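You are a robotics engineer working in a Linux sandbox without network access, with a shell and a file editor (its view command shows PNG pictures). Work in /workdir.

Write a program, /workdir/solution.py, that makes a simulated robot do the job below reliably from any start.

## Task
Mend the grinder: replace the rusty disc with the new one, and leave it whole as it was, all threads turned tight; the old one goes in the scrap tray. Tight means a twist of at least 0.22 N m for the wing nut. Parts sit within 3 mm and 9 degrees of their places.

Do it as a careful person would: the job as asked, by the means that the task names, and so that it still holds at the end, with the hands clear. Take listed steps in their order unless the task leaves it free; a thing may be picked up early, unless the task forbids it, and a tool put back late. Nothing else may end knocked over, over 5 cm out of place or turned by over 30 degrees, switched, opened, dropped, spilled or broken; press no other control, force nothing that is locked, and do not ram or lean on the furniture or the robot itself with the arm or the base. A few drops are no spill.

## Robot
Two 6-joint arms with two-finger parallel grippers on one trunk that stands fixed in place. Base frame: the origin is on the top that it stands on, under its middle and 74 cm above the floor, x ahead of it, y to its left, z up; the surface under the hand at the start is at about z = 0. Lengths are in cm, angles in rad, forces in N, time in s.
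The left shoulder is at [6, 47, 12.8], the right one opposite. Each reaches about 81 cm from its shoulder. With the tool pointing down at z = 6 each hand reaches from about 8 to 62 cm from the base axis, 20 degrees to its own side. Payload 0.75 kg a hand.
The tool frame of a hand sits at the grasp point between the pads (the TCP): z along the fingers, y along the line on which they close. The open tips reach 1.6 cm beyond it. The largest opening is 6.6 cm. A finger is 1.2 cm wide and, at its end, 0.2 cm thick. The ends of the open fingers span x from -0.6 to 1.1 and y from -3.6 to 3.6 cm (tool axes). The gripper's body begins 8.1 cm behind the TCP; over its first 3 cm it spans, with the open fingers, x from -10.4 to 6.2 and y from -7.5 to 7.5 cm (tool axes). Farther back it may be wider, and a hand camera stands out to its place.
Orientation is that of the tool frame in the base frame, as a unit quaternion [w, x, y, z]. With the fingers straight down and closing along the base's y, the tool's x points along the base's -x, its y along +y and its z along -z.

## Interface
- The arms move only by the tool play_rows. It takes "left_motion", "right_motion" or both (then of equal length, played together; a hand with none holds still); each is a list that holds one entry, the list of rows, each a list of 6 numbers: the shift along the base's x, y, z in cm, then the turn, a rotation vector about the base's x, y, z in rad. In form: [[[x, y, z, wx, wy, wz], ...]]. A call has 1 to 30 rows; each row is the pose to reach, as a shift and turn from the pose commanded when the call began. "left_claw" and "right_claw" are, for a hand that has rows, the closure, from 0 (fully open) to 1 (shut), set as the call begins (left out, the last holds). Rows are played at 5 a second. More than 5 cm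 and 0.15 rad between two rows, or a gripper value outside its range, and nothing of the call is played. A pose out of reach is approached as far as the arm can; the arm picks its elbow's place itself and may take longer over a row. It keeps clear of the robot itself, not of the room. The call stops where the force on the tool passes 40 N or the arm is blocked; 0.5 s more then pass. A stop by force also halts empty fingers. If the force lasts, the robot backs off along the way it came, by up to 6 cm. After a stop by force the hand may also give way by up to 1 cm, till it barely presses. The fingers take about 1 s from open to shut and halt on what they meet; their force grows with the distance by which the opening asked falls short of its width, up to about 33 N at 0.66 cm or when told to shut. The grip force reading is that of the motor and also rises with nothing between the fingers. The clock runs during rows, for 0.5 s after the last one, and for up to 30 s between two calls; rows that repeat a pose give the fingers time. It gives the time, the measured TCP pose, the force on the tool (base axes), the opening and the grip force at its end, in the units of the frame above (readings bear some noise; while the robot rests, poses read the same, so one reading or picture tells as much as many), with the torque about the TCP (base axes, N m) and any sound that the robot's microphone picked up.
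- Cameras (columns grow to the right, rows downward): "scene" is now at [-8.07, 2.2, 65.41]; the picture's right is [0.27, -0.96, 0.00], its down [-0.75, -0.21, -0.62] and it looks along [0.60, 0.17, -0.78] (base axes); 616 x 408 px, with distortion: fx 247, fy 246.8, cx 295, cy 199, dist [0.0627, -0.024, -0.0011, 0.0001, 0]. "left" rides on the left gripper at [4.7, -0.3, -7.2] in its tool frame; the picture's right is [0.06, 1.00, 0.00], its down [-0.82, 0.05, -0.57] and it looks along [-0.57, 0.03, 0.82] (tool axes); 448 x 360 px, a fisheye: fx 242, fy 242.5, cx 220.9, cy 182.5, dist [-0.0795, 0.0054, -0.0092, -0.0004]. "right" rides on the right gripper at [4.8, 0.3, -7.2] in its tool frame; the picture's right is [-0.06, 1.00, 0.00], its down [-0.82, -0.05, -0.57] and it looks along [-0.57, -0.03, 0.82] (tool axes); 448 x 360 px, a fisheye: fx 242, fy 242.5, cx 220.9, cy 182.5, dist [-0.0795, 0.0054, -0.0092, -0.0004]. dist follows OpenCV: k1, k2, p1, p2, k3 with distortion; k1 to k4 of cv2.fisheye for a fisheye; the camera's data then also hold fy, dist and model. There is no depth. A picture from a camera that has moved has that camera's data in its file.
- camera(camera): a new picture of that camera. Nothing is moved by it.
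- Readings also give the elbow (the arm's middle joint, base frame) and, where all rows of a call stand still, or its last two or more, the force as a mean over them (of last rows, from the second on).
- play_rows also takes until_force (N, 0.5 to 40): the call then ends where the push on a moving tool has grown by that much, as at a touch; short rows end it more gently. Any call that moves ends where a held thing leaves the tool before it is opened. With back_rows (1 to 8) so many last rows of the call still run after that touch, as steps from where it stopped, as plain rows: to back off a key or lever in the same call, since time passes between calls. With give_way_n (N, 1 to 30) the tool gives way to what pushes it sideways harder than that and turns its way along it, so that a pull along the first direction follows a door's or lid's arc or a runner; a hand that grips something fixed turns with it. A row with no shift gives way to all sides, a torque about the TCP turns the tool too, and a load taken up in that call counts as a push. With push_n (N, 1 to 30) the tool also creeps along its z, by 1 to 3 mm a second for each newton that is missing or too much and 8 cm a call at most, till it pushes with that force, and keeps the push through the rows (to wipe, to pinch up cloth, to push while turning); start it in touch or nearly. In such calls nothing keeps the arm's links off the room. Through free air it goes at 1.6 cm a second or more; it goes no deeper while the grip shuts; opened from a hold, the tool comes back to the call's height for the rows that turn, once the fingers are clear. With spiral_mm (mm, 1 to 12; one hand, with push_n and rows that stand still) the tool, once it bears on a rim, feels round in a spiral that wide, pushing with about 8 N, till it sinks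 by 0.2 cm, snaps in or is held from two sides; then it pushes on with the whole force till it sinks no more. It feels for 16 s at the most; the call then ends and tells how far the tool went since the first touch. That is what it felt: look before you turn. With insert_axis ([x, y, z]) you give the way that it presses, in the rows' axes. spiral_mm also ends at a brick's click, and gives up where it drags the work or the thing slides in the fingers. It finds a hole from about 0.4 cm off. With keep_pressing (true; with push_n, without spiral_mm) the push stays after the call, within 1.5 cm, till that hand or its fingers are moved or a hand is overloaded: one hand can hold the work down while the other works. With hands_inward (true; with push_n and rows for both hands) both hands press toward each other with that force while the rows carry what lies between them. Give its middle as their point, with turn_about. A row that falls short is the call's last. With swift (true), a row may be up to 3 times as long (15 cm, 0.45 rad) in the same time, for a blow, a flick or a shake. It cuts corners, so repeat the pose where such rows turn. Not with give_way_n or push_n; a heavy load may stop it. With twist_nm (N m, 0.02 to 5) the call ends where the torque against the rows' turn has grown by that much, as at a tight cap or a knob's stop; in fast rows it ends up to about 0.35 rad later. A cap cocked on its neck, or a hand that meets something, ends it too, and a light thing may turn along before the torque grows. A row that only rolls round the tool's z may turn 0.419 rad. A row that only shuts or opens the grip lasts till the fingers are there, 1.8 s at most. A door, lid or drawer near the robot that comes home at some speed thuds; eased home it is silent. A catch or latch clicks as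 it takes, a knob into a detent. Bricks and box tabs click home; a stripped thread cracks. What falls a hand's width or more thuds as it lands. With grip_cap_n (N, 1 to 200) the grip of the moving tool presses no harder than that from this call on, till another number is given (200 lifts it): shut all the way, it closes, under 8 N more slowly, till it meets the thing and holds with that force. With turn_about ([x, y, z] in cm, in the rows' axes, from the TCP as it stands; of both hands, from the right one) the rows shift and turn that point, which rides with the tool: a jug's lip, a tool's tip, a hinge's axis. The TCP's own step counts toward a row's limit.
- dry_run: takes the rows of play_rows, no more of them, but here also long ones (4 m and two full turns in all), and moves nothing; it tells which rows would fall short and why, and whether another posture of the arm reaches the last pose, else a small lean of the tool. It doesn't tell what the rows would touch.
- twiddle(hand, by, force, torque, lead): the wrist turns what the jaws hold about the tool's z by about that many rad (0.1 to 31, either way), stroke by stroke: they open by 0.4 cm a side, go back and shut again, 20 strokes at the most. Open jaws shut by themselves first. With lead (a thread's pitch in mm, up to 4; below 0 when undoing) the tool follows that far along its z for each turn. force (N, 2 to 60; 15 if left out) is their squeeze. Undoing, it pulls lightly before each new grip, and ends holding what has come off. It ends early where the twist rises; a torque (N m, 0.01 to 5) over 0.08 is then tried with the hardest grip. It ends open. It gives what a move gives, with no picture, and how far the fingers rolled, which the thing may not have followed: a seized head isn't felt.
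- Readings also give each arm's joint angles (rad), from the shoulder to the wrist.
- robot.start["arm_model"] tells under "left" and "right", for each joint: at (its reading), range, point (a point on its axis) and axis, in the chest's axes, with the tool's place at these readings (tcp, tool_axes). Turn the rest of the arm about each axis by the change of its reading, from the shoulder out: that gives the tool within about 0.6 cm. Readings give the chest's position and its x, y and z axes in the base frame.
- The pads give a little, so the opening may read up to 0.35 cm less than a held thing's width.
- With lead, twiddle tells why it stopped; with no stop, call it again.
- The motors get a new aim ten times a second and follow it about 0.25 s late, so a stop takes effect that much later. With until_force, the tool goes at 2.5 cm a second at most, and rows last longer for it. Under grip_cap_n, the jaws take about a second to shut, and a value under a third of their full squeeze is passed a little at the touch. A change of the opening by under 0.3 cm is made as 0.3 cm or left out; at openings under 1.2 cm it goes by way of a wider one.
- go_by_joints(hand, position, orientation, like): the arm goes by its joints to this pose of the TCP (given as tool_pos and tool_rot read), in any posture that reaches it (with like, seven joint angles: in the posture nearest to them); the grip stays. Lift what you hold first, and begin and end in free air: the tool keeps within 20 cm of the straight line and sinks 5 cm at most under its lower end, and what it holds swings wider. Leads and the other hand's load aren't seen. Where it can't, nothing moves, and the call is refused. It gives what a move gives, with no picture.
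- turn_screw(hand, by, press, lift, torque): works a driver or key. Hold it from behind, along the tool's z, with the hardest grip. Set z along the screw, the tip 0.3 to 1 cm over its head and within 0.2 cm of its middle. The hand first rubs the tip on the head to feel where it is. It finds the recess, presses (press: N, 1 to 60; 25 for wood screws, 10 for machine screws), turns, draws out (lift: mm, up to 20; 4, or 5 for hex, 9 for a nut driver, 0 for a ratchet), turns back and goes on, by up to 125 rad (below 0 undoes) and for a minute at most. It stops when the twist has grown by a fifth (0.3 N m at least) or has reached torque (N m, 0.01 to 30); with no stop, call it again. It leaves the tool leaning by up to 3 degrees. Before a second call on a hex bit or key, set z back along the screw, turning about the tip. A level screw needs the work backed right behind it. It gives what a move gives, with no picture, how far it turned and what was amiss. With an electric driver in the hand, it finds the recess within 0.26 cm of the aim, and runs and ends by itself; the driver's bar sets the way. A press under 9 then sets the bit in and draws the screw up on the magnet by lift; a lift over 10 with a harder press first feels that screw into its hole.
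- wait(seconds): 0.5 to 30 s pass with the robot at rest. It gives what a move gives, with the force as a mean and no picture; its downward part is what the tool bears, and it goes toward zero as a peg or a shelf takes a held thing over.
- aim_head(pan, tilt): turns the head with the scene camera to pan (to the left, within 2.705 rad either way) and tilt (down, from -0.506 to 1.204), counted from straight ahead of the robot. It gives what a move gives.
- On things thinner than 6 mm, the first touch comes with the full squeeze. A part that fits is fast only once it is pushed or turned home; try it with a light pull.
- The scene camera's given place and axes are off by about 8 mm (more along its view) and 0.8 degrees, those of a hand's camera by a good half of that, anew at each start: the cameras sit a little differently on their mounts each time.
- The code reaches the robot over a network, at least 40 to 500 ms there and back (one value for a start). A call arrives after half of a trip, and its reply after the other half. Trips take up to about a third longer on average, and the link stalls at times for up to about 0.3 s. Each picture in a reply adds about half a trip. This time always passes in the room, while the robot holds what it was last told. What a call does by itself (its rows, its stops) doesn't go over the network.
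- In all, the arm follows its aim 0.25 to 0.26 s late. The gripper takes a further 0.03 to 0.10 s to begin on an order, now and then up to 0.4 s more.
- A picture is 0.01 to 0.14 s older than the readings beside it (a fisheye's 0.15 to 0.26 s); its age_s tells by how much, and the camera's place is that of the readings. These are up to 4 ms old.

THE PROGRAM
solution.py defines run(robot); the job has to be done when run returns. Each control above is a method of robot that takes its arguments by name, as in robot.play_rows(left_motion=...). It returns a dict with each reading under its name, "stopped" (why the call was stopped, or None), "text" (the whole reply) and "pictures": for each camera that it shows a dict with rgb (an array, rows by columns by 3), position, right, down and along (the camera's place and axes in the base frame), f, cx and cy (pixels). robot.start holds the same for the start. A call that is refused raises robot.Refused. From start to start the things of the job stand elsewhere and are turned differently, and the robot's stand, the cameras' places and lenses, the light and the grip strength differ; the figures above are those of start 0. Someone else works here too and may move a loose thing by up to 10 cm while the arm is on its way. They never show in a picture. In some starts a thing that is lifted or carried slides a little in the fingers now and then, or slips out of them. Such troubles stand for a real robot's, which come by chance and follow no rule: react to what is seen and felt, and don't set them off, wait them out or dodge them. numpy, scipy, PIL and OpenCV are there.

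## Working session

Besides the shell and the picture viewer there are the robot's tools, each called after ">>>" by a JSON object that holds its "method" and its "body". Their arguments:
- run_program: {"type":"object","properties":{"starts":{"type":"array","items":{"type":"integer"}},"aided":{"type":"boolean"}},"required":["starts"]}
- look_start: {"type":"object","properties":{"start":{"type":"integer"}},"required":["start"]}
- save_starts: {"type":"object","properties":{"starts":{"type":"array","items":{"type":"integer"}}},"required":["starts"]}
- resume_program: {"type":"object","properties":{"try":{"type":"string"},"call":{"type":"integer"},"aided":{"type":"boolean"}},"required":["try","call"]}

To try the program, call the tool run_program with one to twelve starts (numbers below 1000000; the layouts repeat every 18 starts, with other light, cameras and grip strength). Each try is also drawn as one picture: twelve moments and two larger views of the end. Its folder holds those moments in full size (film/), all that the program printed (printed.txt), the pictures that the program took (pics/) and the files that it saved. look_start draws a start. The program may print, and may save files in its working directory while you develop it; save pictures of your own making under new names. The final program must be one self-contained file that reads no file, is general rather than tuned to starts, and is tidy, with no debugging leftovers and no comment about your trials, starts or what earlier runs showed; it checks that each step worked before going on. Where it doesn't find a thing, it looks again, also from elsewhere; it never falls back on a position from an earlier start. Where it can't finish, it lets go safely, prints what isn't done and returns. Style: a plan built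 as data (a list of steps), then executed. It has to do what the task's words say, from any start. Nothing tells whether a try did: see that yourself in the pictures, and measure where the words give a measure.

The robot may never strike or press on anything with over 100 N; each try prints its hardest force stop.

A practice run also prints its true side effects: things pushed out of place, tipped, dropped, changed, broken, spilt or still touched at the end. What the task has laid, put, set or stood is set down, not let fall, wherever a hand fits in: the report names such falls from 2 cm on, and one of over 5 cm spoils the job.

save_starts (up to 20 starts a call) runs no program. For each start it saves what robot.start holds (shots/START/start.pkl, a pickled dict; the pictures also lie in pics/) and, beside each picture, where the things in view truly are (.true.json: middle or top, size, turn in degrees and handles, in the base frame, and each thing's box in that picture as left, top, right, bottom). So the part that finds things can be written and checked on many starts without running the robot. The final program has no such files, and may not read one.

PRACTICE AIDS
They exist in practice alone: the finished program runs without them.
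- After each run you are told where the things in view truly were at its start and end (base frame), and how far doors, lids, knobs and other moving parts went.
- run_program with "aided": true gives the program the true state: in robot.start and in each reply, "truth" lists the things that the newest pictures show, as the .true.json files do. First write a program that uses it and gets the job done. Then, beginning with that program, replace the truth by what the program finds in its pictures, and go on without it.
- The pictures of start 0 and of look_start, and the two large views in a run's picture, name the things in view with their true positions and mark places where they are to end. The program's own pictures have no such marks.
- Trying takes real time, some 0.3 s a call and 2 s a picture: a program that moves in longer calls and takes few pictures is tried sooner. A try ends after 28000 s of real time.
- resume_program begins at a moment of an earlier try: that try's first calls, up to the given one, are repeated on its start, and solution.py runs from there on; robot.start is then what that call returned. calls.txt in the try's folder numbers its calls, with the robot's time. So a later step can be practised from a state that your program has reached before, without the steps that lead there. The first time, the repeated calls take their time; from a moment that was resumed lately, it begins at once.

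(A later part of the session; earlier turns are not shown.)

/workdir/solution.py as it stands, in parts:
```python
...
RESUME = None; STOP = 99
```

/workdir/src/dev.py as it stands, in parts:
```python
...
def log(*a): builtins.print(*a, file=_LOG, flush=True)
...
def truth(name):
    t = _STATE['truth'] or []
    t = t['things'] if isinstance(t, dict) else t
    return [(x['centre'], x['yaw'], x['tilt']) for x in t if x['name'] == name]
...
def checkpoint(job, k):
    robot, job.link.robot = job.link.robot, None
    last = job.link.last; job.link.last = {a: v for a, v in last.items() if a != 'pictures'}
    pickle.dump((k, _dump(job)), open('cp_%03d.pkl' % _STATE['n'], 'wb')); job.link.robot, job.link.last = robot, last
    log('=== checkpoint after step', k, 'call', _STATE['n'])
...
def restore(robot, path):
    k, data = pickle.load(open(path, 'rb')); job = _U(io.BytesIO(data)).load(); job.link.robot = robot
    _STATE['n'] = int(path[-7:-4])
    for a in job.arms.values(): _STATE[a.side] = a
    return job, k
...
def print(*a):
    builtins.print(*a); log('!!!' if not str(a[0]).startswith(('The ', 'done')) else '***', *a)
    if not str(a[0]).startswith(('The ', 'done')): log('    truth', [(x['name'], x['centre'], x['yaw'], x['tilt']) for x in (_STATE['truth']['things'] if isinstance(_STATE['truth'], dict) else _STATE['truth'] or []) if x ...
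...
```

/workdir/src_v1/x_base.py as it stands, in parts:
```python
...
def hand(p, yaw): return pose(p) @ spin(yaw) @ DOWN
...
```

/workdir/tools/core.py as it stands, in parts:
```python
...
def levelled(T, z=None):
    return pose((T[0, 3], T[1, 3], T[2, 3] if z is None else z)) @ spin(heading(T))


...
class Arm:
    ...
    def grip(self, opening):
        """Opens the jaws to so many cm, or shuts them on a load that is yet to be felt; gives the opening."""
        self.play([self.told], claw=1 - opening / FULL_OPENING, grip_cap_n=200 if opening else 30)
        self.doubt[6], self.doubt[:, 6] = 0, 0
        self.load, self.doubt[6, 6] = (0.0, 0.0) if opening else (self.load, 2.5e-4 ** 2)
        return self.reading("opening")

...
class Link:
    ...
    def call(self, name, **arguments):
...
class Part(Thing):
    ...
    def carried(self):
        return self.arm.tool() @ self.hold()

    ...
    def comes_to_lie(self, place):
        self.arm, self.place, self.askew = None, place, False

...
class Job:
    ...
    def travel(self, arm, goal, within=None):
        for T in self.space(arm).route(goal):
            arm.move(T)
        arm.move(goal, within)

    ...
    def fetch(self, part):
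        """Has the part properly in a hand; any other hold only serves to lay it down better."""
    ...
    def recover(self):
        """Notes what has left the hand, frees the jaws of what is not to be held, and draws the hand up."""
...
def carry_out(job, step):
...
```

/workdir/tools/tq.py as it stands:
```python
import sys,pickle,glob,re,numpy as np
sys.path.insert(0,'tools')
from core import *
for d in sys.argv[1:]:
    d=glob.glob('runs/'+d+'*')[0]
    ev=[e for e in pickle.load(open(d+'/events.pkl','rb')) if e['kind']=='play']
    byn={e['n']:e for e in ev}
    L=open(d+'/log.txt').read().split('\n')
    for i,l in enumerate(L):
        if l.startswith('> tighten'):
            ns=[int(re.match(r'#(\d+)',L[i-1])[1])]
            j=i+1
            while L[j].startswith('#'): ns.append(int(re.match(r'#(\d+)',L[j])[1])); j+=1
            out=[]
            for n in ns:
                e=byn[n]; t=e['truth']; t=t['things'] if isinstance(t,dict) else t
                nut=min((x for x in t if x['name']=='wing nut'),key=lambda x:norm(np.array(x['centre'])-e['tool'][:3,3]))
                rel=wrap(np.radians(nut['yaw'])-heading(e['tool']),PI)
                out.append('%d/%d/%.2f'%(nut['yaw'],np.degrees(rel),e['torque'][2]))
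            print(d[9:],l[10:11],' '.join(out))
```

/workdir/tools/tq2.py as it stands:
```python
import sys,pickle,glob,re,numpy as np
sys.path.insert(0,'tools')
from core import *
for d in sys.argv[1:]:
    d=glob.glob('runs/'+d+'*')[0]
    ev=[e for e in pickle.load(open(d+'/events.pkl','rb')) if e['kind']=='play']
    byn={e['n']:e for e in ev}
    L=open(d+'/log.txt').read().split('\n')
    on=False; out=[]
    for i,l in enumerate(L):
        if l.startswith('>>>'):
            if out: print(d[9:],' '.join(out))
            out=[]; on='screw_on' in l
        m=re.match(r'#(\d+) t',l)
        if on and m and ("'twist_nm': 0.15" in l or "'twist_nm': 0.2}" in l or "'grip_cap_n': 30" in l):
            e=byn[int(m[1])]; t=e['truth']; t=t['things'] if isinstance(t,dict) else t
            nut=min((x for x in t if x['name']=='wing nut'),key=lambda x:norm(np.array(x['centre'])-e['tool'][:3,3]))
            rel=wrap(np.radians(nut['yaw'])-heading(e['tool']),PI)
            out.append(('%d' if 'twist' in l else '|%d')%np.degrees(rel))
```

```bash
cd /workdir && grep "=== checkpoint" runs/030_start35/log.txt | head -9; grep "< free_spot" runs/030_start35/log.txt | cut -c1-60; tail -2 runs/030_start35/log.txt | head -1; python3 tools/tq2.py 030_start30 030_start35 030_start36; python3 tools/tq.py 030_start30 030_start35 030_start36; ls runs/030_start35 | head -30; sed -n 1,20p src/x_base.py
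cat > src/x_drop.py <<'E'

def tr(part): return truth('wing nut' if part.threaded else part.name)
def run(robot):
    job, done = restore(robot, RESUME); _STATE['truth'] = robot.start.get('truth'); t = _time.process_time()
    try:
        for name, p, yaw, pitch, roll in DROPS:
            part = job.parts[name]; log('>>> DROP', name, p, yaw, pitch, roll)
            try:
                arm = job.fetch(part)
                job.travel(arm, hand(p, yaw, pitch, roll))
                place = levelled(part.carried(), 0); arm.grip(6.6); part.comes_to_lie(place)
                job.link.call('wait', seconds=1)
                job.recover()
            except Trouble as e:
                log('setup failed', e); print('setup', name, e); continue
            log('DROPPED', tr(part)); first = tr(part); t0 = job.link.last['time_s']
            ok = carry_out(job, ('lay_aside', name))
            builtins.print('RESULT', name, first, '->', ok, tr(part), round(job.link.last['time_s'] - t0)); log('RESULT', ok, tr(part))
            checkpoint(job, done)
    finally:
        log('cpu', _time.process_time() - t); pickle.dump(_EV, open('events.pkl', 'wb'))
E
```

```text
=== checkpoint after step 0 call 5
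=== checkpoint after step 1 call 12
=== checkpoint after step 2 call 20
=== checkpoint after step 3 call 94
=== checkpoint after step 4 call 176
=== checkpoint after step 5 call 198
=== checkpoint after step 6 call 226
=== checkpoint after step 7 call 249
=== checkpoint after step 8 call 282
< free_spot [13.00 -15.00 0.00] lean 0.0 hd -0 [([22.8, 7.2,
< free_spot [28.00 17.00 0.00] lean 0.0 hd -0 [([22.7, 7.4, 
< free_spot [14.00 17.00 0.00] lean 0.0 hd -0 [([22.9, 0.9, 
< free_spot [18.00 -21.00 0.00] lean 0.0 hd -0 [([22.8, 1.0,
cpu 39.607448882
start30 |0 -7 |12 21 |22 22 |23 23 |24 24 |24 24 |25 24 |25 24 |24 24 |24 24 |23 23 |23 17
start30 |0 22 |23 23 |23 23 |24 24 |25 24 |25 24 |25 24 |24 24 |24 23 |24 24 |23 22 |23 21
start35 |0 2 |22 22 |23 23 |23 24 |23 24 |24 25 |25 25 |25 25 |25 25 |26 25 |25 24 |24 16
start35 |1 1 |21 22 |23 23 |24 24 |24 24 |24 24 |24 24 |24 25 |24 25 |24 24 |24 24 |24 16
start36 |0 2 |23 23 |23 23 |23 22 |23 22 |24 23 |24 23 |23 23 |23 23 |23 23 |23 23 |23 21
start36 |0 1 |22 22 |22 22 |22 23 |23 23 |24 23 |24 24 |23 23 |23 23 |23 23 |24 24 |24 14
start30   60/17/-0.20 60/18/0.04 60/20/0.08 60/23/0.19 59/24/0.28 57/25/0.31 55/25/0.36 53/26/0.38
start30   -138/21/-0.15 -138/21/0.08 -138/23/0.27 -140/24/0.31 -143/24/0.31 -145/24/0.41 -147/25/0.41
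start35   52/16/-0.27 52/17/-0.02 52/19/0.08 52/21/0.17 52/23/0.31 52/25/0.43 49/25/0.44
start35   -159/16/-0.28 -159/17/-0.06 -159/19/0.08 -159/21/0.12 -159/23/0.24 -160/24/0.39 -162/25/0.42
start36   72/21/-0.18 72/22/0.16 72/24/0.16 71/25/0.28 70/27/0.35 68/28/0.34
start36   17/14/-0.24 17/15/-0.03 17/18/0.02 17/21/0.06 17/23/0.11 17/25/0.25 16/27/0.33 16/29/0.37
calls.txt
cp_005.pkl
cp_012.pkl
cp_020.pkl
cp_094.pkl
cp_176.pkl
cp_198.pkl
cp_226.pkl
cp_249.pkl
cp_282.pkl
cp_314.pkl
cp_342.pkl
cp_436.pkl
cp_527.pkl
cp_529.pkl
events.pkl
film
film.png
log.txt
pics
printed.txt
solution.py

SEATS = {'disc': (DISC, up(12.2)), 'collar': (COLLAR, up(14.2)), 'yoke': (YOKE, up(15.3)), 'ln': (NUT, pose((0, STUD_Y, 16.3))), 'rn': (NUT, pose((0, -STUD_Y, 16.3)))}
def whole(names): return Shape.joined([(FRAME, pose())] + [SEATS[n] for n in names])
def hand(p, yaw): return pose(p) @ spin(yaw) @ DOWN
def setup(robot):
    link = Link(robot); b = Belief(); b.rough = pose((22.8, 1, 0))
    L, R = Arm(link, b, 'left'), Arm(link, b, 'right')
    return link, b, L, R
def calibrate(A, b, W):
    s = A.sign
    for p, yaw in (((19, 3 * s, 25), 0), ((22, 7 * s, 24), -1.4 * s), ((21, 6 * s, 22), 0.6 * s)):
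        A.move(b.grinder() @ hand(np.array(p) - [22.8, 0, 0], yaw))
        v = A.look(); A.check_mount(v); A.check_place(v, W)
```

```bash
cd /workdir && ls && ls src tools keep && wc -l src/*.py && cat src/x_drop.py && cat tools/build.sh
```

```text
keep
pics
runs
shots
solution.py
src
src_v1
start0
tools
view
keep:
src_v2
v2_final.py

src:
a_geometry.py
b2_parts.py
b_shapes.py
c2_table.py
c_vision.py
d2_space.py
d_arm.py
dev.py
e_job.py
x1.py
x2.py
x3.py
x4.py
x5.py
x6.py
x_base.py
x_drop.py

tools:
ar.sh
ba.py
ba0.py
build.sh
common.py
core.py
dr.py
dr2.py
dr3.py
ed.py
evs.py
f1.py
f2.py
f3.py
fr.py
geo.py
lg.sh
m1.py
m2.py
m3.py
m4.py
m5.py
m6.py
model.py
mont.py
pfit.py
r1.py
r2.py
rel.py
replay.py
sc.py
t1.py
t2.py
t3.py
t4.py
t5.py
t6.py
t7.py
t8.py
t9.py
tq.py
tq2.py
track.py
zoom.py
  112 src/a_geometry.py
   38 src/b2_parts.py
  119 src/b_shapes.py
   67 src/c2_table.py
  177 src/c_vision.py
   70 src/d2_space.py
  348 src/d_arm.py
  119 src/dev.py
  691 src/e_job.py
   24 src/x1.py
   47 src/x2.py
   12 src/x3.py
   84 src/x4.py
    8 src/x5.py
   13 src/x6.py
   13 src/x_base.py
   21 src/x_drop.py
 1963 total

def tr(part): return truth('wing nut' if part.threaded else part.name)
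def run(robot):
    job, done = restore(robot, RESUME); _STATE['truth'] = robot.start.get('truth'); t = _time.process_time()
    try:
        for name, p, yaw, pitch, roll in DROPS:
            part = job.parts[name]; log('>>> DROP', name, p, yaw, pitch, roll)
            try:
                arm = job.fetch(part)
                job.travel(arm, hand(p, yaw, pitch, roll))
                place = levelled(part.carried(), 0); arm.grip(6.6); part.comes_to_lie(place)
                job.link.call('wait', seconds=1)
                job.recover()
            except Trouble as e:
                log('setup failed', e); print('setup', name, e); continue
            log('DROPPED', tr(part)); first = tr(part); t0 = job.link.last['time_s']
            ok = carry_out(job, ('lay_aside', name))
            builtins.print('RESULT', name, first, '->', ok, tr(part), round(job.link.last['time_s'] - t0)); log('RESULT', ok, tr(part))
            checkpoint(job, done)
    finally:
        log('cpu', _time.process_time() - t); pickle.dump(_EV, open('events.pkl', 'wb'))
#!/bin/bash
# build.sh final | build.sh dev [resume checkpoint] [stop step] [extra file]
cd /workdir; cat src/a_geometry.py src/b_shapes.py src/b2_parts.py src/c_vision.py src/c2_table.py src/d_arm.py src/d2_space.py src/e_job.py > tools/core.py
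cp tools/core.py solution.py
if [ "$1" != final ]; then
  cat src/dev.py >> solution.py
  r=None; [ -n "$2" -a "$2" != - ] && r="'$(ls /workdir/runs/$2)'"
  echo "RESUME = $r; STOP = ${3:-99}" >> solution.py
  [ -n "$4" ] && cat $4 >> solution.py
fi
python3 -c "import ast;ast.parse(open('solution.py').read())"; python3 -m pyflakes tools/core.py 2>/dev/null
true
```

```bash
cd /workdir && cat src/e_job.py
```

```text
# ---------------------------------------------------------------- the things of the job

HOVER = 8                       # distance from which the hand looks at a thing
PITCH, THREAD = 0.1, 0.6
TIGHT = 0.33                    # N m, well over the 0.22 that are asked for, since the reading holds some friction
WRIST = 2.85                    # how far the wrist is wound either way
LAG = 0.35                      # how far a nut turns in the jaws till its wings bear on the fingers
PECKS = (0, 0), (0, 0), (0.12, 0), (-0.12, 0), (0, 0.12), (0, -0.12)
YAWS = 0, 0.8, -0.8, 1.6, -1.6, 2.4, -2.4, 3.0
LEANS = 0, 0.3, -0.3, 0.5, -0.5, 0.65, -0.65, 0.8, -0.8, 0.95, -0.95, 1.1, -1.1
LEDGES = 3.07, 12.6, 14.6, 16.3     # heights at which a dropped part may come to lie on the grinder
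TUMBLED = spread(0.8, 0.8, 0.6, 0.15, 0.15, 0.15)
PAD = np.array([0.3, 0, TIP - 0.5])     # the point of the tool with which it pinches
OTHER = {"left": "right", "right": "left"}
X, Y, Z = np.eye(3)


def hand(p, yaw, pitch=0.0, roll=0.0):
    return pose(p) @ spin(yaw) @ pose(R=rot([roll, pitch, 0])) @ DOWN


def tool_for(place, hold, yaw, period=0):
    """The tool's pose that has a part at a place, turned about it by whole periods to head nearest to yaw."""
    turn = wrap(yaw - heading(place @ inv(hold)))
    return place @ spin(round(turn / period) * period if period else turn) @ inv(hold)


class Thing:
    """Something to be found. A turn by period leaves it the same; patch is its colour, height and area.

    Its lies are the ways in which it may rest on a level, with how uncertain each is; upright comes first."""

    def __init__(self, name, shape, period, patch, spacing, topples=(), tilt=0.02, least=GOOD):
        self.name, self.shape, self.period, self.patch = name, shape, period, patch
        self.spacing, self.least = spacing, least
        self.flat = spread(0.6, 0.6, 0.4, tilt, tilt, 0.15)
        self.lies = [(pose(), self.flat), (pose(), TUMBLED)] + [(shape.resting(rot(turn)), TUMBLED) for turn in topples]
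        self.place = None

    def best_fit(self, view, place, cov, lie=pose()):
        """Its pose in a picture when it lies so near a place, however it is turned there."""
        turns = np.arange(0, 2 * PI if lean(lie) else self.period or 0.1, 0.3)
        tries, cov = 4000 if cov is TUMBLED else 1500, carry(inv(lie)) @ cov @ carry(inv(lie)).T
        return max((search(view, self.shape, inv(view.T) @ place @ spin(turn) @ lie, cov, self.spacing, tries, 2)
                    for turn in turns), key=Fit.merit)

    def recognise(self, view, spots):
        """The fit, spot and lie that best show it in a picture; None if none does."""
        found = []
        for lie, cov in self.lies:
            doubt = 0.06 * (cov is TUMBLED)
            for spot in spots:
                fit = self.best_fit(view, spot, cov, lie)
                if fit.is_good(self.least + doubt) and fit.strain < 20:
                    found.append((fit.merit() - doubt, fit, spot, lie, cov))
                    if cov is self.flat and fit.is_good(self.least + 0.15):
                        return found[-1][1:]
        return max(found, key=lambda entry: entry[0])[1:] if found else None


class Part(Thing):
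    """A part of the grinder, which meets its shaft or stud at the height entry over its seat.

    The jaws close on its width, their tips so high over its foot and its axis so far ahead in the tool.
    Where that cannot be done, they make do with one of the pinches: a point, a direction and a width."""

    def __init__(self, name, side, looks, pinches, seat, entry, width, tips, ahead, seated=True):
        super().__init__(name, *looks)
        self.side, self.pinches, self.seat, self.entry, self.seated = side, pinches, seat, entry, seated
        self.width = self.span = width                      # span: the width by which it is now held
        self.grasp = inv(spin(PI / 2) @ pose((ahead, 0, tips + TIP)) @ DOWN)
        self.threaded = self.shape is NUT
        self.opening = 5.0 if self.threaded else width + 1.8
        self.rest = THREAD if self.threaded else 0.0        # how high over its seat it rests unscrewed
        self.rise = 0.0                                     # how high over its seat it now is on the thread
        self.arm = self.seen = None                         # the arm that holds it, and its pose before that camera
        self.askew = False

    def hold(self):
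        """Its pose in the tool that holds it."""
        return self.arm.camera_mount() @ self.seen

    def carried(self):
        return self.arm.tool() @ self.hold()

    def has_slipped(self):
        return self.arm.reading("opening") < 0.65 * self.span

    def comes_to_lie(self, place):
        self.arm, self.place, self.askew = None, place, False

    def proper_grips(self, T):
        """Poses of the tool that take it as it has to be held when it lies at T."""
        grips = [tool_for(T, self.grasp, yaw, self.period) for yaw in YAWS] if lean(T) < 0.4 else []
        return sorted(grips, key=lambda grip: abs(heading(grip)))

    def makeshift_grips(self, T):
        """Other poses of the tool with the width that they close on; first those that best help to right it."""
        grips, level = [], apply(T, self.shape.ends)[..., 2].min()
        for point, direction, width in self.pinches:
            x, y, z = T[:3, :3] @ direction
            for yaw, pitch in itertools.product((math.atan2(-x, y), math.atan2(x, -y)) if abs(z) < 0.45 else (), LEANS):
                grip = hand(apply(T, point), yaw, pitch) @ pose(-PAD)
                grip = up(max(0, level + 0.1 - apply(grip, [(-0.1, 0, TIP), (0.75, 0, TIP)])[:, 2].min())) @ grip
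                righting = 0 if self.shape is YOKE else lean(inv(grip) @ T)
                grips.append((0.4 * abs(pitch) + 0.05 * (abs(yaw) + norm(point)) - righting, grip, width))
        return [entry[1:] for entry in sorted(grips, key=lambda entry: entry[0])]

    def settings(self, spot):
        """Its poses on a spot, held as it is: upright, then ever more askew as the hand leans less."""
        hold = self.hold()
        leaning = [(hand((0, 0, 0), 0, pitch, roll) @ hold)[:3, :3] for pitch in LEANS for roll in LEANS[:9]]
        askew = sorted(map(self.shape.resting, leaning), key=lambda T: lean(T) + 0.4 * apply(T, Z)[2])
        for T in [pose()] + askew * self.askew:
            for yaw in YAWS:
                yield pose(spot[:3, 3]) @ spin(yaw - heading(T @ inv(hold))) @ T


def all_parts():
    def across(height, width):
        return [(Z * height, direction, width) for direction in ring(1, 0, 12)[:6]]
    new = (DISC, PI / 2, (STEEL, 1.3, 55), 0.008, (), 0.12), across(1.5, 2.7)
    rusty = (DISC, PI / 2, (RUST, 0.7, 55), 0.008, (), 0.12, 0.3), across(1.5, 2.7)
    collar = (COLLAR, 0, (BRASS, 1, 4.5), 0.006, [X * PI / 2]), across(0.5, 2.6)
    yoke = ((YOKE, PI, (RED, 1, 30), 0.008, [Y * PI / 2, Y * PI]),
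            [((0, y, 0.5), *way) for y in (2.5, -2.5, 5.2, -5.2) for way in ((X, 2.15), (Z, 1.0))])
    nut = (NUT, PI, (STEEL, 1, 1.5), 0.005, [Y * 1.7, Y * PI]), [(Z * 0.6, X, 1.25), (Z * 1.3, Y, 3.4)]
    return [Part("new disc", "right", *new, up(12.2), 2.9, 2.7, 1.05, 0.3, seated=False),
            Part("rusty disc", "left", *rusty, up(12.2), 2.9, 2.7, 1.05, 0.3),
            Part("brass collar", "right", *collar, up(14.2), 0.9, 2.6, 0.35, 0.3),
            Part("red yoke", "left", *yoke, up(15.3), 1.9, 2.15, 0.3, 0.3),
            Part("left nut", "left", *nut, pose((0, STUD_Y, 16.3)), 0.9, 1.25, 0.33, 0.05),
            Part("right nut", "right", *nut, pose((0, -STUD_Y, 16.3)), 0.9, 1.25, 0.33, 0.05)]


class Job:
    """The steps of the plan. Each starts from whatever state it finds, so it can be tried again."""

    def __init__(self, robot):
        self.link, self.belief = Link(robot), Belief()
        self.arms = {side: Arm(self.link, self.belief, side) for side in ("left", "right")}
        self.parts = {part.name: part for part in all_parts()}
        self.tray = Thing("scrap tray", TRAY, PI / 2, (GREEN, 1.2, 225), 0.01)
        self.leaflets, self.room = Shape(), np.zeros(GRID.shape[:2])
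        self.out = set(self.arms)
        self.grinder_known = self.grinder_lost = False

    def grinder(self):
        return self.belief.place("grinder")

    def grinder_shape(self):
        seated = [(part.shape, up(part.rise) @ part.seat) for part in self.parts.values() if part.seated]
        return Shape.joined([(FRAME, pose())] + seated)

    def obstacles(self):
        return Shape.joined([(self.grinder_shape(), self.grinder()), (ROBOT, pose()), (self.leaflets, pose())])

    def seat(self, part, height=0.0):
        return self.grinder() @ up(part.rise + height) @ part.seat

    def side_on(self, arm):
        """The heading at which the hand's camera looks along the yoke from the arm's own side."""
        return heading(self.grinder()) - arm.sign * PI / 2

    def load_of(self, arm):
        return next((part for part in self.parts.values() if part.arm is arm), None)

    # ------------------------------------------------------------ getting about

    def without_parts(self, room):
        """A map of the room on the table, less what the parts laid down take up."""
        for part in self.parts.values():
            if part.place is not None:
                room = np.minimum(room, np.linalg.norm(GRID - part.place[:2, 3], axis=2) - 2)
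        return room

    def space(self, arm, opening=None):
        """The room for the hand as it now is, or for the empty hand at some opening."""
        part = None if opening else self.load_of(arm)
        load = apply(part.hold(), part.shape.points()) if part else np.zeros((0, 3))
        return Space(arm, self.obstacles(), self.without_parts(self.room), opening or arm.reading("opening"), load)

    def travel(self, arm, goal, within=None):
        for T in self.space(arm).route(goal):
            arm.move(T)
        arm.move(goal, within)

    def park(self, side):
        if side in self.out:
            self.travel(self.arms[side], hand((21, 36 * self.arms[side].sign, 26), 0))
            self.out.discard(side)

    def use(self, side):
        """The arm of that side, with the other one out of its way."""
        self.park(OTHER[side])
        self.out.add(side)
        return self.arms[side]

    def withdraw(self):
        for side in self.arms:
            self.park(side)

    # ------------------------------------------------------------ looking

    def scene(self):
        return View(self.link.call("camera", camera="scene")["pictures"]["scene"])

    def grinder_in(self, view, guesses, cov):
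        shape = self.grinder_shape()
        fits = [search(view, shape, inv(view.T) @ T, cov, 0.008) for T in guesses]
        return max(fits, key=Fit.merit, default=Fit(pose(), cov))

    def find_grinder(self):
        """Finds it with the scene camera, by its red yoke or near where it was last seen."""
        self.withdraw()
        around = [pose((x, y, 0)) @ self.grinder() for x in range(-9, 10, 3) for y in range(-9, 10, 3)]
        for pan, tilt in ((0, 1.0), (0.5, 0.9), (-0.5, 0.9), (0, 0.7)):
            self.link.call("aim_head", pan=pan, tilt=tilt)
            view = self.scene()
            by_yoke = [T @ spin(turn) for T in patches(view, RED, 16, 30) for turn in (0, PI)]
            fit = self.grinder_in(view, around if self.grinder_known else by_yoke, spread(1, 1, 0.8, 0.015, 0.015, 0.1))
            if fit.is_good():
                self.belief.expect("grinder", levelled(view.T @ fit.T, 0), spread(1.3, 1.3, 0.1, 0.002, 0.002, 0.03))
                self.grinder_known, self.grinder_lost, self.leaflets = True, False, Shape()
                view = self.overview()
                self.leaflets, self.room = leaflets(view), room_on_table(view)
                return
        raise Trouble("the grinder is nowhere to be seen")

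    def calibrate(self, side):
        """Learns how the arm and its camera truly stand from three views of the grinder."""
        arm, good = self.use(side), 0
        arm.grip(FULL_OPENING)
        for x, y, z, yaw in ((-3.8, 3, 25, 0), (-0.8, 7, 24, -1.4), (-1.8, 6, 22.5, 0.6)):
            arm.move(arm.within_reach(self.grinder() @ hand((x, y * arm.sign, z), yaw * arm.sign)))
            view = arm.look()
            good += arm.check_mount(view) & self.sight_grinder(view)
        if good < 2:
            self.grinder_lost = True
            raise Trouble(f"the {side} hand's camera does not make out the grinder")

    def sight_grinder(self, view):
        return self.belief.sight(view, "grinder", self.grinder_shape(), 0.012)

    def check_grinder(self, view):
        if not self.sight_grinder(view):
            self.belief.unsettle(1.0)
            if not self.sight_grinder(view):
                self.grinder_lost = True
                raise Trouble("the grinder is not where it was")

    def overview(self):
        """A picture of the table from the scene camera, put right by the grinder in it."""
        view = self.scene()
        fit = self.grinder_in(view, [self.grinder()], spread(1.2, 1.2, 1, 0.012, 0.012, 0.015))
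        if fit.is_good():
            view.T = pose(self.grinder()[:3, 3] - (view.T @ fit.T)[:3, 3]) @ view.T
        view.hiding.append((self.obstacles(), inv(view.T)))
        return view

    def look(self, arm):
        """A picture from the hand, which also tells how its load now lies in the jaws."""
        view, part = arm.look(), self.load_of(arm)
        if part is None:
            return view
        if part.has_slipped():
            raise Trouble(f"the {part.name} has slipped from the jaws")
        fit = search(view, part.shape, part.seen, spread(0.12, 0.12, 0.12, 0.03, 0.03, 0.08), part.spacing)
        if not fit.is_good(part.least + 0.12):
            wide = search(view, part.shape, part.seen, spread(0.4, 0.4, 0.7, 0.15, 0.15, 0.25), part.spacing, 12000, 8)
            fit = wide if wide.score > fit.score + 0.03 else fit
        if fit.is_good(part.least):
            part.seen = fit.T
        proper = part.span == part.width and matches(part.grasp, part.hold(), 0.6, 0.45, 0.15)
        part.askew = not (proper and fit.is_good(part.least))
        view.hiding.append((part.shape, part.seen))
        return view

    def look_about(self, arm):
        """A picture from the hand in which the grinder only hides things."""
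        view = self.look(arm)
        view.hiding.append((self.obstacles(), inv(view.T) @ up(-0.15)))
        return view

    def spots(self, view, thing):
        """The patches of a thing's colour in a picture, nearest first to where it was."""
        colour, height, area = thing.patch
        last, found = self.grinder() if thing.place is None else thing.place, patches(view, colour, height, area)
        if thing.place is not None and apart(last, self.grinder()) < 16:
            obstacles = self.obstacles()
            on_ledges = [up(z) @ T for z in LEDGES for T in patches(view, colour, z + height, area)]
< truncated lines 294-384 >
...part, part.rest)
            raise Trouble(f"the {part.name} is not on its stud")
        part.seat = part.seat @ spin(heading(inv(self.seat(part)) @ view.T @ fit.T))

    def pinch(self, arm, part, span=None):
        if abs(arm.grip(0) - (span or part.width)) > 0.45:
            raise Trouble(f"the jaws did not close on the {part.name}")

    def take(self, arm, part, place, span=None):
        """Shuts the jaws on a part at a place and lifts it straight up; a makeshift grip has its own span."""
        self.pinch(arm, part, span)
        hold = inv(arm.tool()) @ place
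        if span is None:
            hold[1, 3] = 0
        part.arm, part.seen = arm, inv(arm.camera_mount()) @ hold
        part.span, part.askew = span or part.width, span is not None
        part.seated, part.rise, part.place = False, 0.0, None
        if arm.glide(up(1 if span else part.entry + 1.2) @ arm.tool(), 0.4, free=False, until_force=18)["stopped"]:
            raise Trouble(f"the {part.name} did not come up: {self.link.last['stopped']}")

    def choose_grip(self, arm, part, place):
        """The first grip for which there is room: the tool's pose, the opening and, if makeshift, the span."""
        proper, spaces = [(grip, None) for grip in part.proper_grips(place)], {}
        for grip, span in proper + part.makeshift_grips(place):
            opening = span + 1.8 if span else part.opening
            space = spaces[opening] = spaces.get(opening) or self.space(arm, opening)
            if space.clearance(grip) > 0.3 and space.is_clear([grip, up(3) @ grip], 0.3) and space.admits(up(3) @ grip):
                return grip, opening, span
        if not part.threaded:
            part.side = OTHER[arm.side]
        raise Trouble(f"the {arm.side} hand cannot get at the {part.name}")

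    def pick_up(self, part):
        sides = [part.side] if part.threaded else [part.side, OTHER[part.side]]
        arm = self.find(part, [self.arms[side] for side in sides])
        first = self.belief.place("thing")
        grip, opening, span = self.choose_grip(arm, part, first)

        def goal(height):
            followed = self.belief.place("thing") @ inv(first) @ grip
            if span:
                followed = pose(apply(followed, PAD) - apply(grip, PAD)) @ grip
            return up(height) @ followed
        arm.grip(opening)
        self.travel(arm, goal(3))
        for height, within in ((1.2, 0.15), (0, 0.1)):
            if not self.belief.sight(self.look_about(arm), "thing", part.shape, part.spacing, part.least):
                raise Trouble(f"the {part.name} is no longer where it was")
            arm.move(goal(height), within, 0.6)
        self.take(arm, part, self.belief.place("thing"), span)

    def regrip(self, arm, part, back):
        """Opens the jaws round a nut, winds the wrist back well over the yoke, and comes down to the nut again."""
        def goal(height):
            return tool_for(self.seat(part, height), part.grasp, heading(arm.tool()))
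        arm.grip(part.opening)
        arm.move(goal(max(0.5 - part.rise, 0)), 0.25, 0.5)
        if arm.roll(back, twist_nm=0.25):
            raise Trouble(f"the open jaws met something by the {part.name}")
        arm.move(goal(0), 0.14, 0.5, (0.7, 0.7, 1, 3, 3, 0))

    def unscrew(self, part):
        arm = self.reach_for(part, heading(self.grinder()) - PI / 2)
        if arm.wound() + PI > WRIST:
            self.regrip(arm, part, -PI)
        for _ in range(24):
            self.pinch(arm, part)
            if arm.roll(PI, twist_nm=0.55):
                raise Trouble(f"the {part.name} does not turn")
            part.rise = min(part.rise + PITCH / 2, THREAD)
            if part.rise > THREAD - 0.01 and arm.comes_free():
                self.take(arm, part, arm.tool() @ part.grasp @ spin(-LAG))
                return
            self.regrip(arm, part, -PI)
        raise Trouble(f"the {part.name} does not come off")

    # ------------------------------------------------------------ putting down

    def free_spot(self, arm, part):
        """The bare spot nearest to the grinder where the hand can set the part down and take it up again."""
        room = self.without_parts(room_on_table(self.overview()))
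        if part.shape is YOKE:
            room = cv2.erode(room, np.ones((round(13 / CELL), 1), np.uint8))
        points, room = GRID[::4, ::4].reshape(-1, 2), room[::4, ::4].ravel() - 3 * (part.shape is DISC)
        away, space = points - self.grinder()[:2, 3], self.space(arm, part.opening)
        cost = np.linalg.norm(away, axis=1) - 4 * np.minimum(room, 5)
        for k in np.argsort(cost):
            if room[k] > 2.5 and away[k, 1] * arm.sign > 0 and points[k, 0] > 8 and away[k, 0] < 14:
                if all(space.admits(hand((*points[k], 2.2), yaw), 1) for yaw in (0, 0.5, -0.5)):
                    return pose((*points[k], 0))
        raise Trouble(f"there is no room to lay the {part.name} down")

    def let_go(self, part):
        """Takes the weight off the hand, opens the jaws and draws back; gives a picture from there."""
        arm, place = part.arm, part.carried()
        arm.bear(0)
        arm.grip(part.span + 1.2 if part.askew else part.opening)
        part.comes_to_lie(place)
        arm.move(arm.tool() @ up(-3.5), speed=1)
        return arm.look()

    def set_down(self, part, spot):
        """Rests the part on a spot, as near upright as its hold allows, and sees that it lies upright."""
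        arm = part.arm
        for _ in range(3):
            hold, space = part.hold(), self.space(arm, part.span + 1.2)
            rest = next((T for T in part.settings(spot) if space.admits(T @ inv(hold))), None)
            if rest is None:
                raise Trouble(f"the hand has no room to set the {part.name} down")
            self.travel(arm, up(2) @ rest @ inv(hold))
            self.look(arm)
            if matches(hold, part.hold(), 0.8, 0.8, 0.1):
                break
        if not arm.glide(up(-3.5) @ arm.tool(), 0.25, free=False, until_force=5)["stopped"]:
            raise Trouble(f"the {part.name} did not meet the level it was to rest on")
        view = self.let_go(part)
        part.place = levelled(part.place, spot[2, 3])
        fit = search(view, part.shape, inv(view.T) @ part.place, part.flat, part.spacing)
        if not (fit.is_good(part.least) and matches(part.place, view.T @ fit.T, 1.5, 0.8, 0.12)):
            raise Trouble(f"the {part.name} does not lie as it was put")
        part.place = levelled(view.T @ fit.T, spot[2, 3])

    def lay_aside(self, name):
        part = self.parts[name]
        self.set_down(part, self.free_spot(self.grab(part), part))

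    def scrap(self, name):
        part = self.parts[name]
        self.find(self.tray, [self.fetch(part)])
        self.set_down(part, levelled(self.tray.place, 0.4))

    def check_scrap(self, name):
        """Makes sure that the part lies in the tray: from afar, and from near if that leaves a doubt."""
        part, arm = self.parts[name], self.arms[self.parts[name].side]
        if part.arm is None:
            self.withdraw()
            view = self.overview()
            if any(apart(A, B) < 2.5 for A in patches(view, *part.patch) for B in patches(view, *self.tray.patch)):
                return
            self.find(self.tray, [arm])
            self.find(part, [arm])
        if part.arm or apart(part.place, self.tray.place) > 3:
            self.scrap(name)
            raise Trouble(f"the {part.name} had to be put in the tray again")

    # ------------------------------------------------------------ putting back

    def bring_over(self, part, yaw, period):
        """Lines the part up over its shaft or stud and eases it on, with a new aim whenever it catches."""
        arm = part.arm
        weights = (1, 1, 0.2, 2.5, 2.5, STUD_Y if part.shape is YOKE else 1)

        def goal(height, aside=(0, 0)):
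            return pose((*aside, 0)) @ tool_for(self.seat(part, height), part.hold(), yaw, period)

        def line_up(height, within, aside=(0, 0)):
            self.check_grinder(self.look(arm))
            if part.askew:
                raise Trouble(f"the {part.name} has shifted in the jaws")
            arm.move(goal(part.entry + height, aside), speed=0.5)
            arm.move(goal(part.entry + height, aside), within, 0.5, weights)

        def sinks_to(height, aside):
            if arm.glide(goal(height, aside), 0.2, free=False)["stopped"]:
                raise Trouble(f"the {part.name} was stopped on its way down: {self.link.last['stopped']}")
            return (inv(self.seat(part)) @ part.carried())[2, 3] < max(height + 0.55, part.rest + 0.35)
        self.belief.unsettle(0.15)
        self.travel(arm, goal(part.entry + 2.5))
        line_up(1.0, 0.2)
        for aside in PECKS:
            line_up(0.4, 0.06, aside)
            heights = *np.arange(part.entry - 0.9, part.rest - 0.2, -1), part.rest - 0.5
            if all(sinks_to(height, aside) for height in heights):
                self.check_grinder(self.look(arm))
                if matches(self.seat(part, part.rest), part.carried(), 0.25, 0.27, 0.09):
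                    return
            arm.glide(up(self.seat(part, part.entry + 1)[2, 3] - part.carried()[2, 3]) @ arm.tool(), 0.4, free=False)
            self.belief.unsettle(0.1)
        raise Trouble(f"the {part.name} does not go down on to its seat")

    def sits_right(self, part, view):
        """Whether the picture shows the part on its seat."""
        others = [(other.shape, up(other.rise) @ other.seat) for other in self.parts.values()
                  if other.seated and other is not part]
        view.hiding.append((Shape.joined([(FRAME, pose())] + others), inv(view.T) @ self.grinder() @ up(-0.15)))
        seat = inv(view.T) @ self.seat(part)
        fit = search(view, part.shape, seat, spread(0.2, 0.2, 0.4, 0.05, 0.05, 0.08), part.spacing)
        return fit.is_good() and matches(seat, fit.T, 0.25, 0.3, 0.08)

    def fit(self, name):
        part = self.parts[name]
        arm = self.fetch(part)
        self.bring_over(part, self.side_on(arm), part.period)
        view = self.let_go(part)
        view.hiding.append((part.shape, inv(view.T) @ part.place))
        self.check_grinder(view)
        view.hiding.pop()
        if not self.sits_right(part, view):
            raise Trouble(f"the {part.name} does not sit right")
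        part.seated, part.place = True, None

    def start_thread(self, part):
        """Sets the nut on its stud with the wrist wound up, gives it nearly a turn and tries it with a pull."""
        arm = self.fetch(part)
        facing_ahead = arm.posture(tool_for(self.seat(part, 2), part.hold(), 0))
        if facing_ahead is None:
            raise Trouble(f"the {arm.side} hand cannot reach the stud of the {part.name}")
        self.bring_over(part, WRIST - arm.sign * facing_ahead[5], 0)
        arm.bear(0.25)
        arm.roll(-WRIST - arm.wound(), twist_nm=0.2)
        if part.has_slipped() or arm.comes_free():
            raise Trouble(f"the {part.name} did not take the thread")
        part.arm, part.seated, part.rise = None, True, THREAD - PITCH
        self.regrip(arm, part, PI - LAG)
        return arm

    def tighten(self, arm, part):
        """Turns a snug nut on in small steps; gives the twist that the last two of them reached."""
        twists = [0.0, 0.0]
        while min(twists[-2:]) < TIGHT and arm.wound() > -WRIST:
            arm.roll(-0.05)
            if abs(arm.reading("opening") - part.width) > 0.45:
                raise Trouble(f"the jaws slipped off the {part.name}")
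            twists.append(arm.reading("ft_torque")[2])
        return min(twists[-2:])

    def screw_on(self, name):
        part, twist = self.parts[name], 0.0
        arm = self.reach_for(part, heading(self.grinder()) + PI / 2) if part.seated else self.start_thread(part)
        for _ in range(24):
            self.pinch(arm, part)
            if twist > 0.15 or arm.roll(-WRIST - arm.wound(), twist_nm=0.15):
                twist = self.tighten(arm, part)
                if twist >= TIGHT:
                    break
            part.rise = max(part.rise - PITCH / 2, 0)
            self.regrip(arm, part, PI)
        else:
            raise Trouble(f"the {part.name} does not come tight")
        part.rise = 0.0
        arm.grip(part.opening)
        arm.move(up(3.5) @ arm.tool(), speed=1)
        view = arm.look()
        self.check_grinder(view)
        self.check_wings(part, view)
        if not self.sits_right(part, view):
            self.unscrew(part)
            raise Trouble(f"the {part.name} was tight but not down on the yoke")
        print(f"The {part.name} is tight at {twist:.2f} N m.")

    # ------------------------------------------------------------ after a mishap

    def recover(self):
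        """Notes what has left the hand, frees the jaws of what is not to be held, and draws the hand up."""
        for side in sorted(self.out):
            arm, part = self.arms[side], self.load_of(self.arms[side])
            if part:
                arm.grip(0)
                if part.has_slipped():
                    below, seat = levelled(part.carried(), 0), self.seat(part, part.rest)
                    part.comes_to_lie(seat if apart(below, seat) < 3 else below)
            if not self.load_of(arm):
                arm.grip(5)
            if arm.tool()[2, 3] < CRUISE - 1:
                arm.move(arm.within_reach(arm.tool() @ up(-min(4, CRUISE - arm.tool()[2, 3]))), speed=0.6)
        if self.grinder_lost:
            self.find_grinder()

    def empty_hands(self):
        self.grinder_lost = False
        self.recover()
        for part in self.parts.values():
            if part.arm:
                self.lay_aside(part.name)


PLAN = [("find_grinder",), ("calibrate", "left"), ("calibrate", "right"),
        ("lay_aside", "right nut"), ("lay_aside", "left nut"), ("lay_aside", "red yoke"), ("lay_aside", "brass collar"),
        ("scrap", "rusty disc"),
        ("fit", "new disc"), ("fit", "brass collar"), ("fit", "red yoke"),
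        ("screw_on", "left nut"), ("screw_on", "right nut"),
        ("check_scrap", "rusty disc"), ("withdraw",)]
GIVING_UP = [("empty_hands",), ("withdraw",)]
ATTEMPTS = 10


def carry_out(job, step):
    action, *arguments = step
    for attempt in range(ATTEMPTS):
        try:
            if attempt:
                job.recover()
            getattr(job, action)(*arguments)
            return True
        except (Trouble, np.linalg.LinAlgError) as trouble:
            print(f"{' '.join(step)}: {trouble}")
    return False


def run(robot):
    job = Job(robot)
    for done, step in enumerate(PLAN):
        if not carry_out(job, step):
            for last_step in GIVING_UP:
                carry_out(job, last_step)
            print("Not done:", "; ".join(" ".join(rest) for rest in PLAN[done:]))
            return
    print("The grinder is mended.")
```

```bash
cd /workdir && sed -n 285,390p src/e_job.py; cat src/d2_space.py
```

```text
        return view

    def spots(self, view, thing):
        """The patches of a thing's colour in a picture, nearest first to where it was."""
        colour, height, area = thing.patch
        last, found = self.grinder() if thing.place is None else thing.place, patches(view, colour, height, area)
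        if thing.place is not None and apart(last, self.grinder()) < 16:
            obstacles = self.obstacles()
            on_ledges = [up(z) @ T for z in LEDGES for T in patches(view, colour, z + height, area)]
            found += [T for T in on_ledges if obstacles.clearance(T[None, :3, 3]) < 0.7]
        others = [part.place for part in self.parts.values()
                  if part is not thing and part.place is not None and part.threaded]
        found = [T for T in found if all(apart(T, other) > 2 for other in others)]
        return sorted(found, key=lambda T: apart(T, last))[:4]

    def leads(self, thing, arms):
        """Places where a loose thing may be: where it was, then patches of its colour in ever more views."""
        if thing.place is not None:
            yield thing.place
            self.withdraw()
        yield from self.spots(self.overview(), thing)
        for arm in arms:
            for x, y, yaw in ((18, 20, 0), (22, 14, -1.6), (38, 12, -2.2), (34, 16, 0), (30, 32, 0)):
                self.travel(self.use(arm.side), hand((x, y * arm.sign, CRUISE), yaw * arm.sign))
                yield from self.spots(self.look_about(arm), thing)

    def viewpoints(self, arms, place):
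        """Arms with poses from which their cameras see a place, the near and upright ones first."""
        spaces, around = [self.space(arm) for arm in arms], apply(place, ring(1.2, 0.9, 6))
        for extra, pitch, space, yaw in itertools.product((0, 5, 13), (0, 0.5, -0.5, 0.9, -0.9), spaces, YAWS):
            T = hand(place[:3, 3], yaw, pitch) @ up(-HOVER - extra)
            if space.obstacles.hides((T @ space.arm.camera_mount())[:3, 3], around).mean() < 0.4 and space.admits(T):
                yield space.arm, T

    def make_out(self, arm, thing, place):
        """Looks at a place from where the hand is; a thing found there becomes the belief's thing."""
        view = self.look_about(arm)
        found = thing.recognise(view, [place] + [T for T in self.spots(view, thing) if apart(T, place) < 12])
        if found is None:
            return False
        fit, spot, lie, cov = found
        thing.place = levelled(view.T @ fit.T @ inv(lie), spot[2, 3])
        self.belief.expect("thing", thing.place if cov is thing.flat else view.T @ fit.T, cov)
        return self.belief.take_in(view, "thing", fit)

    def find(self, thing, arms):
        """Brings the first of the arms that can get there before a loose thing; gives that arm."""
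        for place in self.leads(thing, arms):
            for arm, goal in itertools.islice(self.viewpoints(arms, place), 1):
                self.travel(self.use(arm.side), goal)
                if self.make_out(arm, thing, place):
                    return arm
        raise Trouble(f"the {thing.name} is nowhere to be seen")

    # ------------------------------------------------------------ taking

    def grab(self, part):
        """Has the part in a hand, from its seat or from wherever it lies; gives the arm."""
        if part.arm is None:
            if not part.seated:
                self.pick_up(part)
            elif part.threaded:
                self.unscrew(part)
            else:
                self.take(self.reach_for(part, self.side_on(self.arms[part.side])), part, self.seat(part))
        return self.use(part.arm.side)

    def fetch(self, part):
        """Has the part properly in a hand; any other hold only serves to lay it down better."""
        for _ in range(3):
            arm = self.grab(part)
            if not part.askew:
                return arm
            self.lay_aside(part.name)
        raise Trouble(f"the {part.name} cannot be held properly")

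    def reach_for(self, part, yaw):
        """Brings the open jaws round a part on the grinder."""
        arm = self.use(part.side)

        def goal(height):
            return tool_for(self.seat(part, height), part.grasp, yaw, part.period)
        arm.grip(part.opening)
        self.belief.unsettle(0.15)
        self.travel(arm, goal(3))
        view = arm.look()
        self.check_grinder(view)
        if part.threaded:
            self.check_wings(part, view)
        arm.move(goal(1.2), 0.15, 1)
        self.check_grinder(arm.look())
        arm.move(goal(0), 0.12, 0.5)
        return arm

    def check_wings(self, part, view):
        """Notes how a nut stands on its stud, or that it is not there."""
        fit = part.best_fit(view, self.seat(part), spread(0.08, 0.08, 0.2, 0.02, 0.02, 0.15))
        if not fit.is_good():
            part.seated, part.rise = False, 0.0
            part.place = self.seat(part, part.rest)
            raise Trouble(f"the {part.name} is not on its stud")
        part.seat = part.seat @ spin(heading(inv(self.seat(part)) @ view.T @ fit.T))

    def pinch(self, arm, part, span=None):
        if abs(arm.grip(0) - (span or part.width)) > 0.45:
            raise Trouble(f"the jaws did not close on the {part.name}")


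# ---------------------------------------------------------------- finding a way for the hand

CRUISE = 23                     # height of the TCP at which hand and load clear the grinder
CLUTTER = 3.2                   # height of the things that lie about on the table
ASIDES = [pose()] + [pose(p) for reach in (4, 8, 12) for p in ring(reach, 0, 8)]


def hand_points(opening):
    """Points all over the hand, in the tool frame, but for the very ends of the fingers."""
    prisms = [block(-10.4, 6.2, -7.5, 7.5, -14, -8.1), block(-5, 5, -5, 5, -22, -14), block(3, 6.5, -2.2, 2.2, -9, -6)]
    tip, root = block(-0.4, 1, 0, 0.5, 0.9, 0)[0], block(-3.5, 3, 1, 4.2, -8.1, 0)[0]
    prisms += [tuple((face + [0, opening / 2, 0]) * [1, side, 1] for face in (tip, root)) for side in (1, -1)]
    points = []
    for a, b in prisms:
        counts = [math.ceil(norm(edge) / 1.2) + 1 for edge in (b[1] - b[0], b[3] - b[0], b[0] - a[0])]
        faces = np.linspace(a, b, counts[2])
        grid = np.linspace(*(np.linspace(faces[:, i], faces[:, k], counts[0]) for i, k in ((0, 1), (3, 2))), counts[1])
        grid[1:-1, 1:-1, 1:-1] = np.nan
        points.append(grid[np.isfinite(grid[..., 0])])
    return np.vstack(points)


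class Space:
    """The room that an arm's hand, with the points of its load, has among obstacles and over the table."""

    def __init__(self, arm, obstacles, room, opening, load):
        self.arm, self.obstacles, self.room = arm, obstacles, room
        self.points = np.vstack([hand_points(opening), load])

    def clearance(self, T):
        points = apply(T, self.points)
        cells = np.clip((points[:, :2] - GRID[0, 0]) / CELL, 0, np.array(self.room.shape) - 1).astype(int)
        floor = CLUTTER * ((self.room[tuple(cells.T)] < 0.5) & (self.points[:, 2] < -5))
        return min(self.obstacles.clearance(points), (points[:, 2] - floor).min())

    def is_clear(self, way, margin):
        sweeps = (self.arm.sweep(start, end) for start, end in zip(way, way[1:]))
        return all(sweep and all(self.clearance(T) > margin for T in sweep) for sweep in sweeps)

    def rising(self, T, top):
        return self.arm.within_reach(up(max(top - T[2, 3], 0)) @ T)

    def way_up(self, T, top=CRUISE):
        """Poses that lead from T up to a height, first aside if something hangs over it; None if there are none."""
        margin = min(0.6, self.clearance(T) - 0.25)
        for out in (aside @ T for aside in ASIDES):
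            if self.is_clear([T, out], margin) and self.is_clear([out, self.rising(out, top)], margin):
                return [out, self.rising(out, top)]
        return None

    def admits(self, T, margin=0.5):
        return self.clearance(T) > margin and self.arm.posture(T) is not None and self.way_up(T) is not None

    def route(self, goal):
        """The poses to pass on the way to the goal: none where it is near and clear, else up, across and down."""
        now = self.arm.tool()
        margin = min(1, self.clearance(now), self.clearance(goal)) - 0.3
        if apart(now, goal) < 1.5 and self.is_clear([now, goal], margin):
            return []
        for top in (np.clip(max(now[2, 3], goal[2, 3]), 7, CRUISE), CRUISE):
            rise, fall = (self.way_up(T, top) or [self.rising(T, top)] for T in (now, goal))
            if self.is_clear([rise[-1], fall[-1]], 2.5):
                break
        way = [now]
        for T in rise + fall[::-1]:
            if all(norm(gap(T, other) * EVENLY) > 1 for other in (way[-1], goal)):
                way.append(T)
        return way[1:]
```

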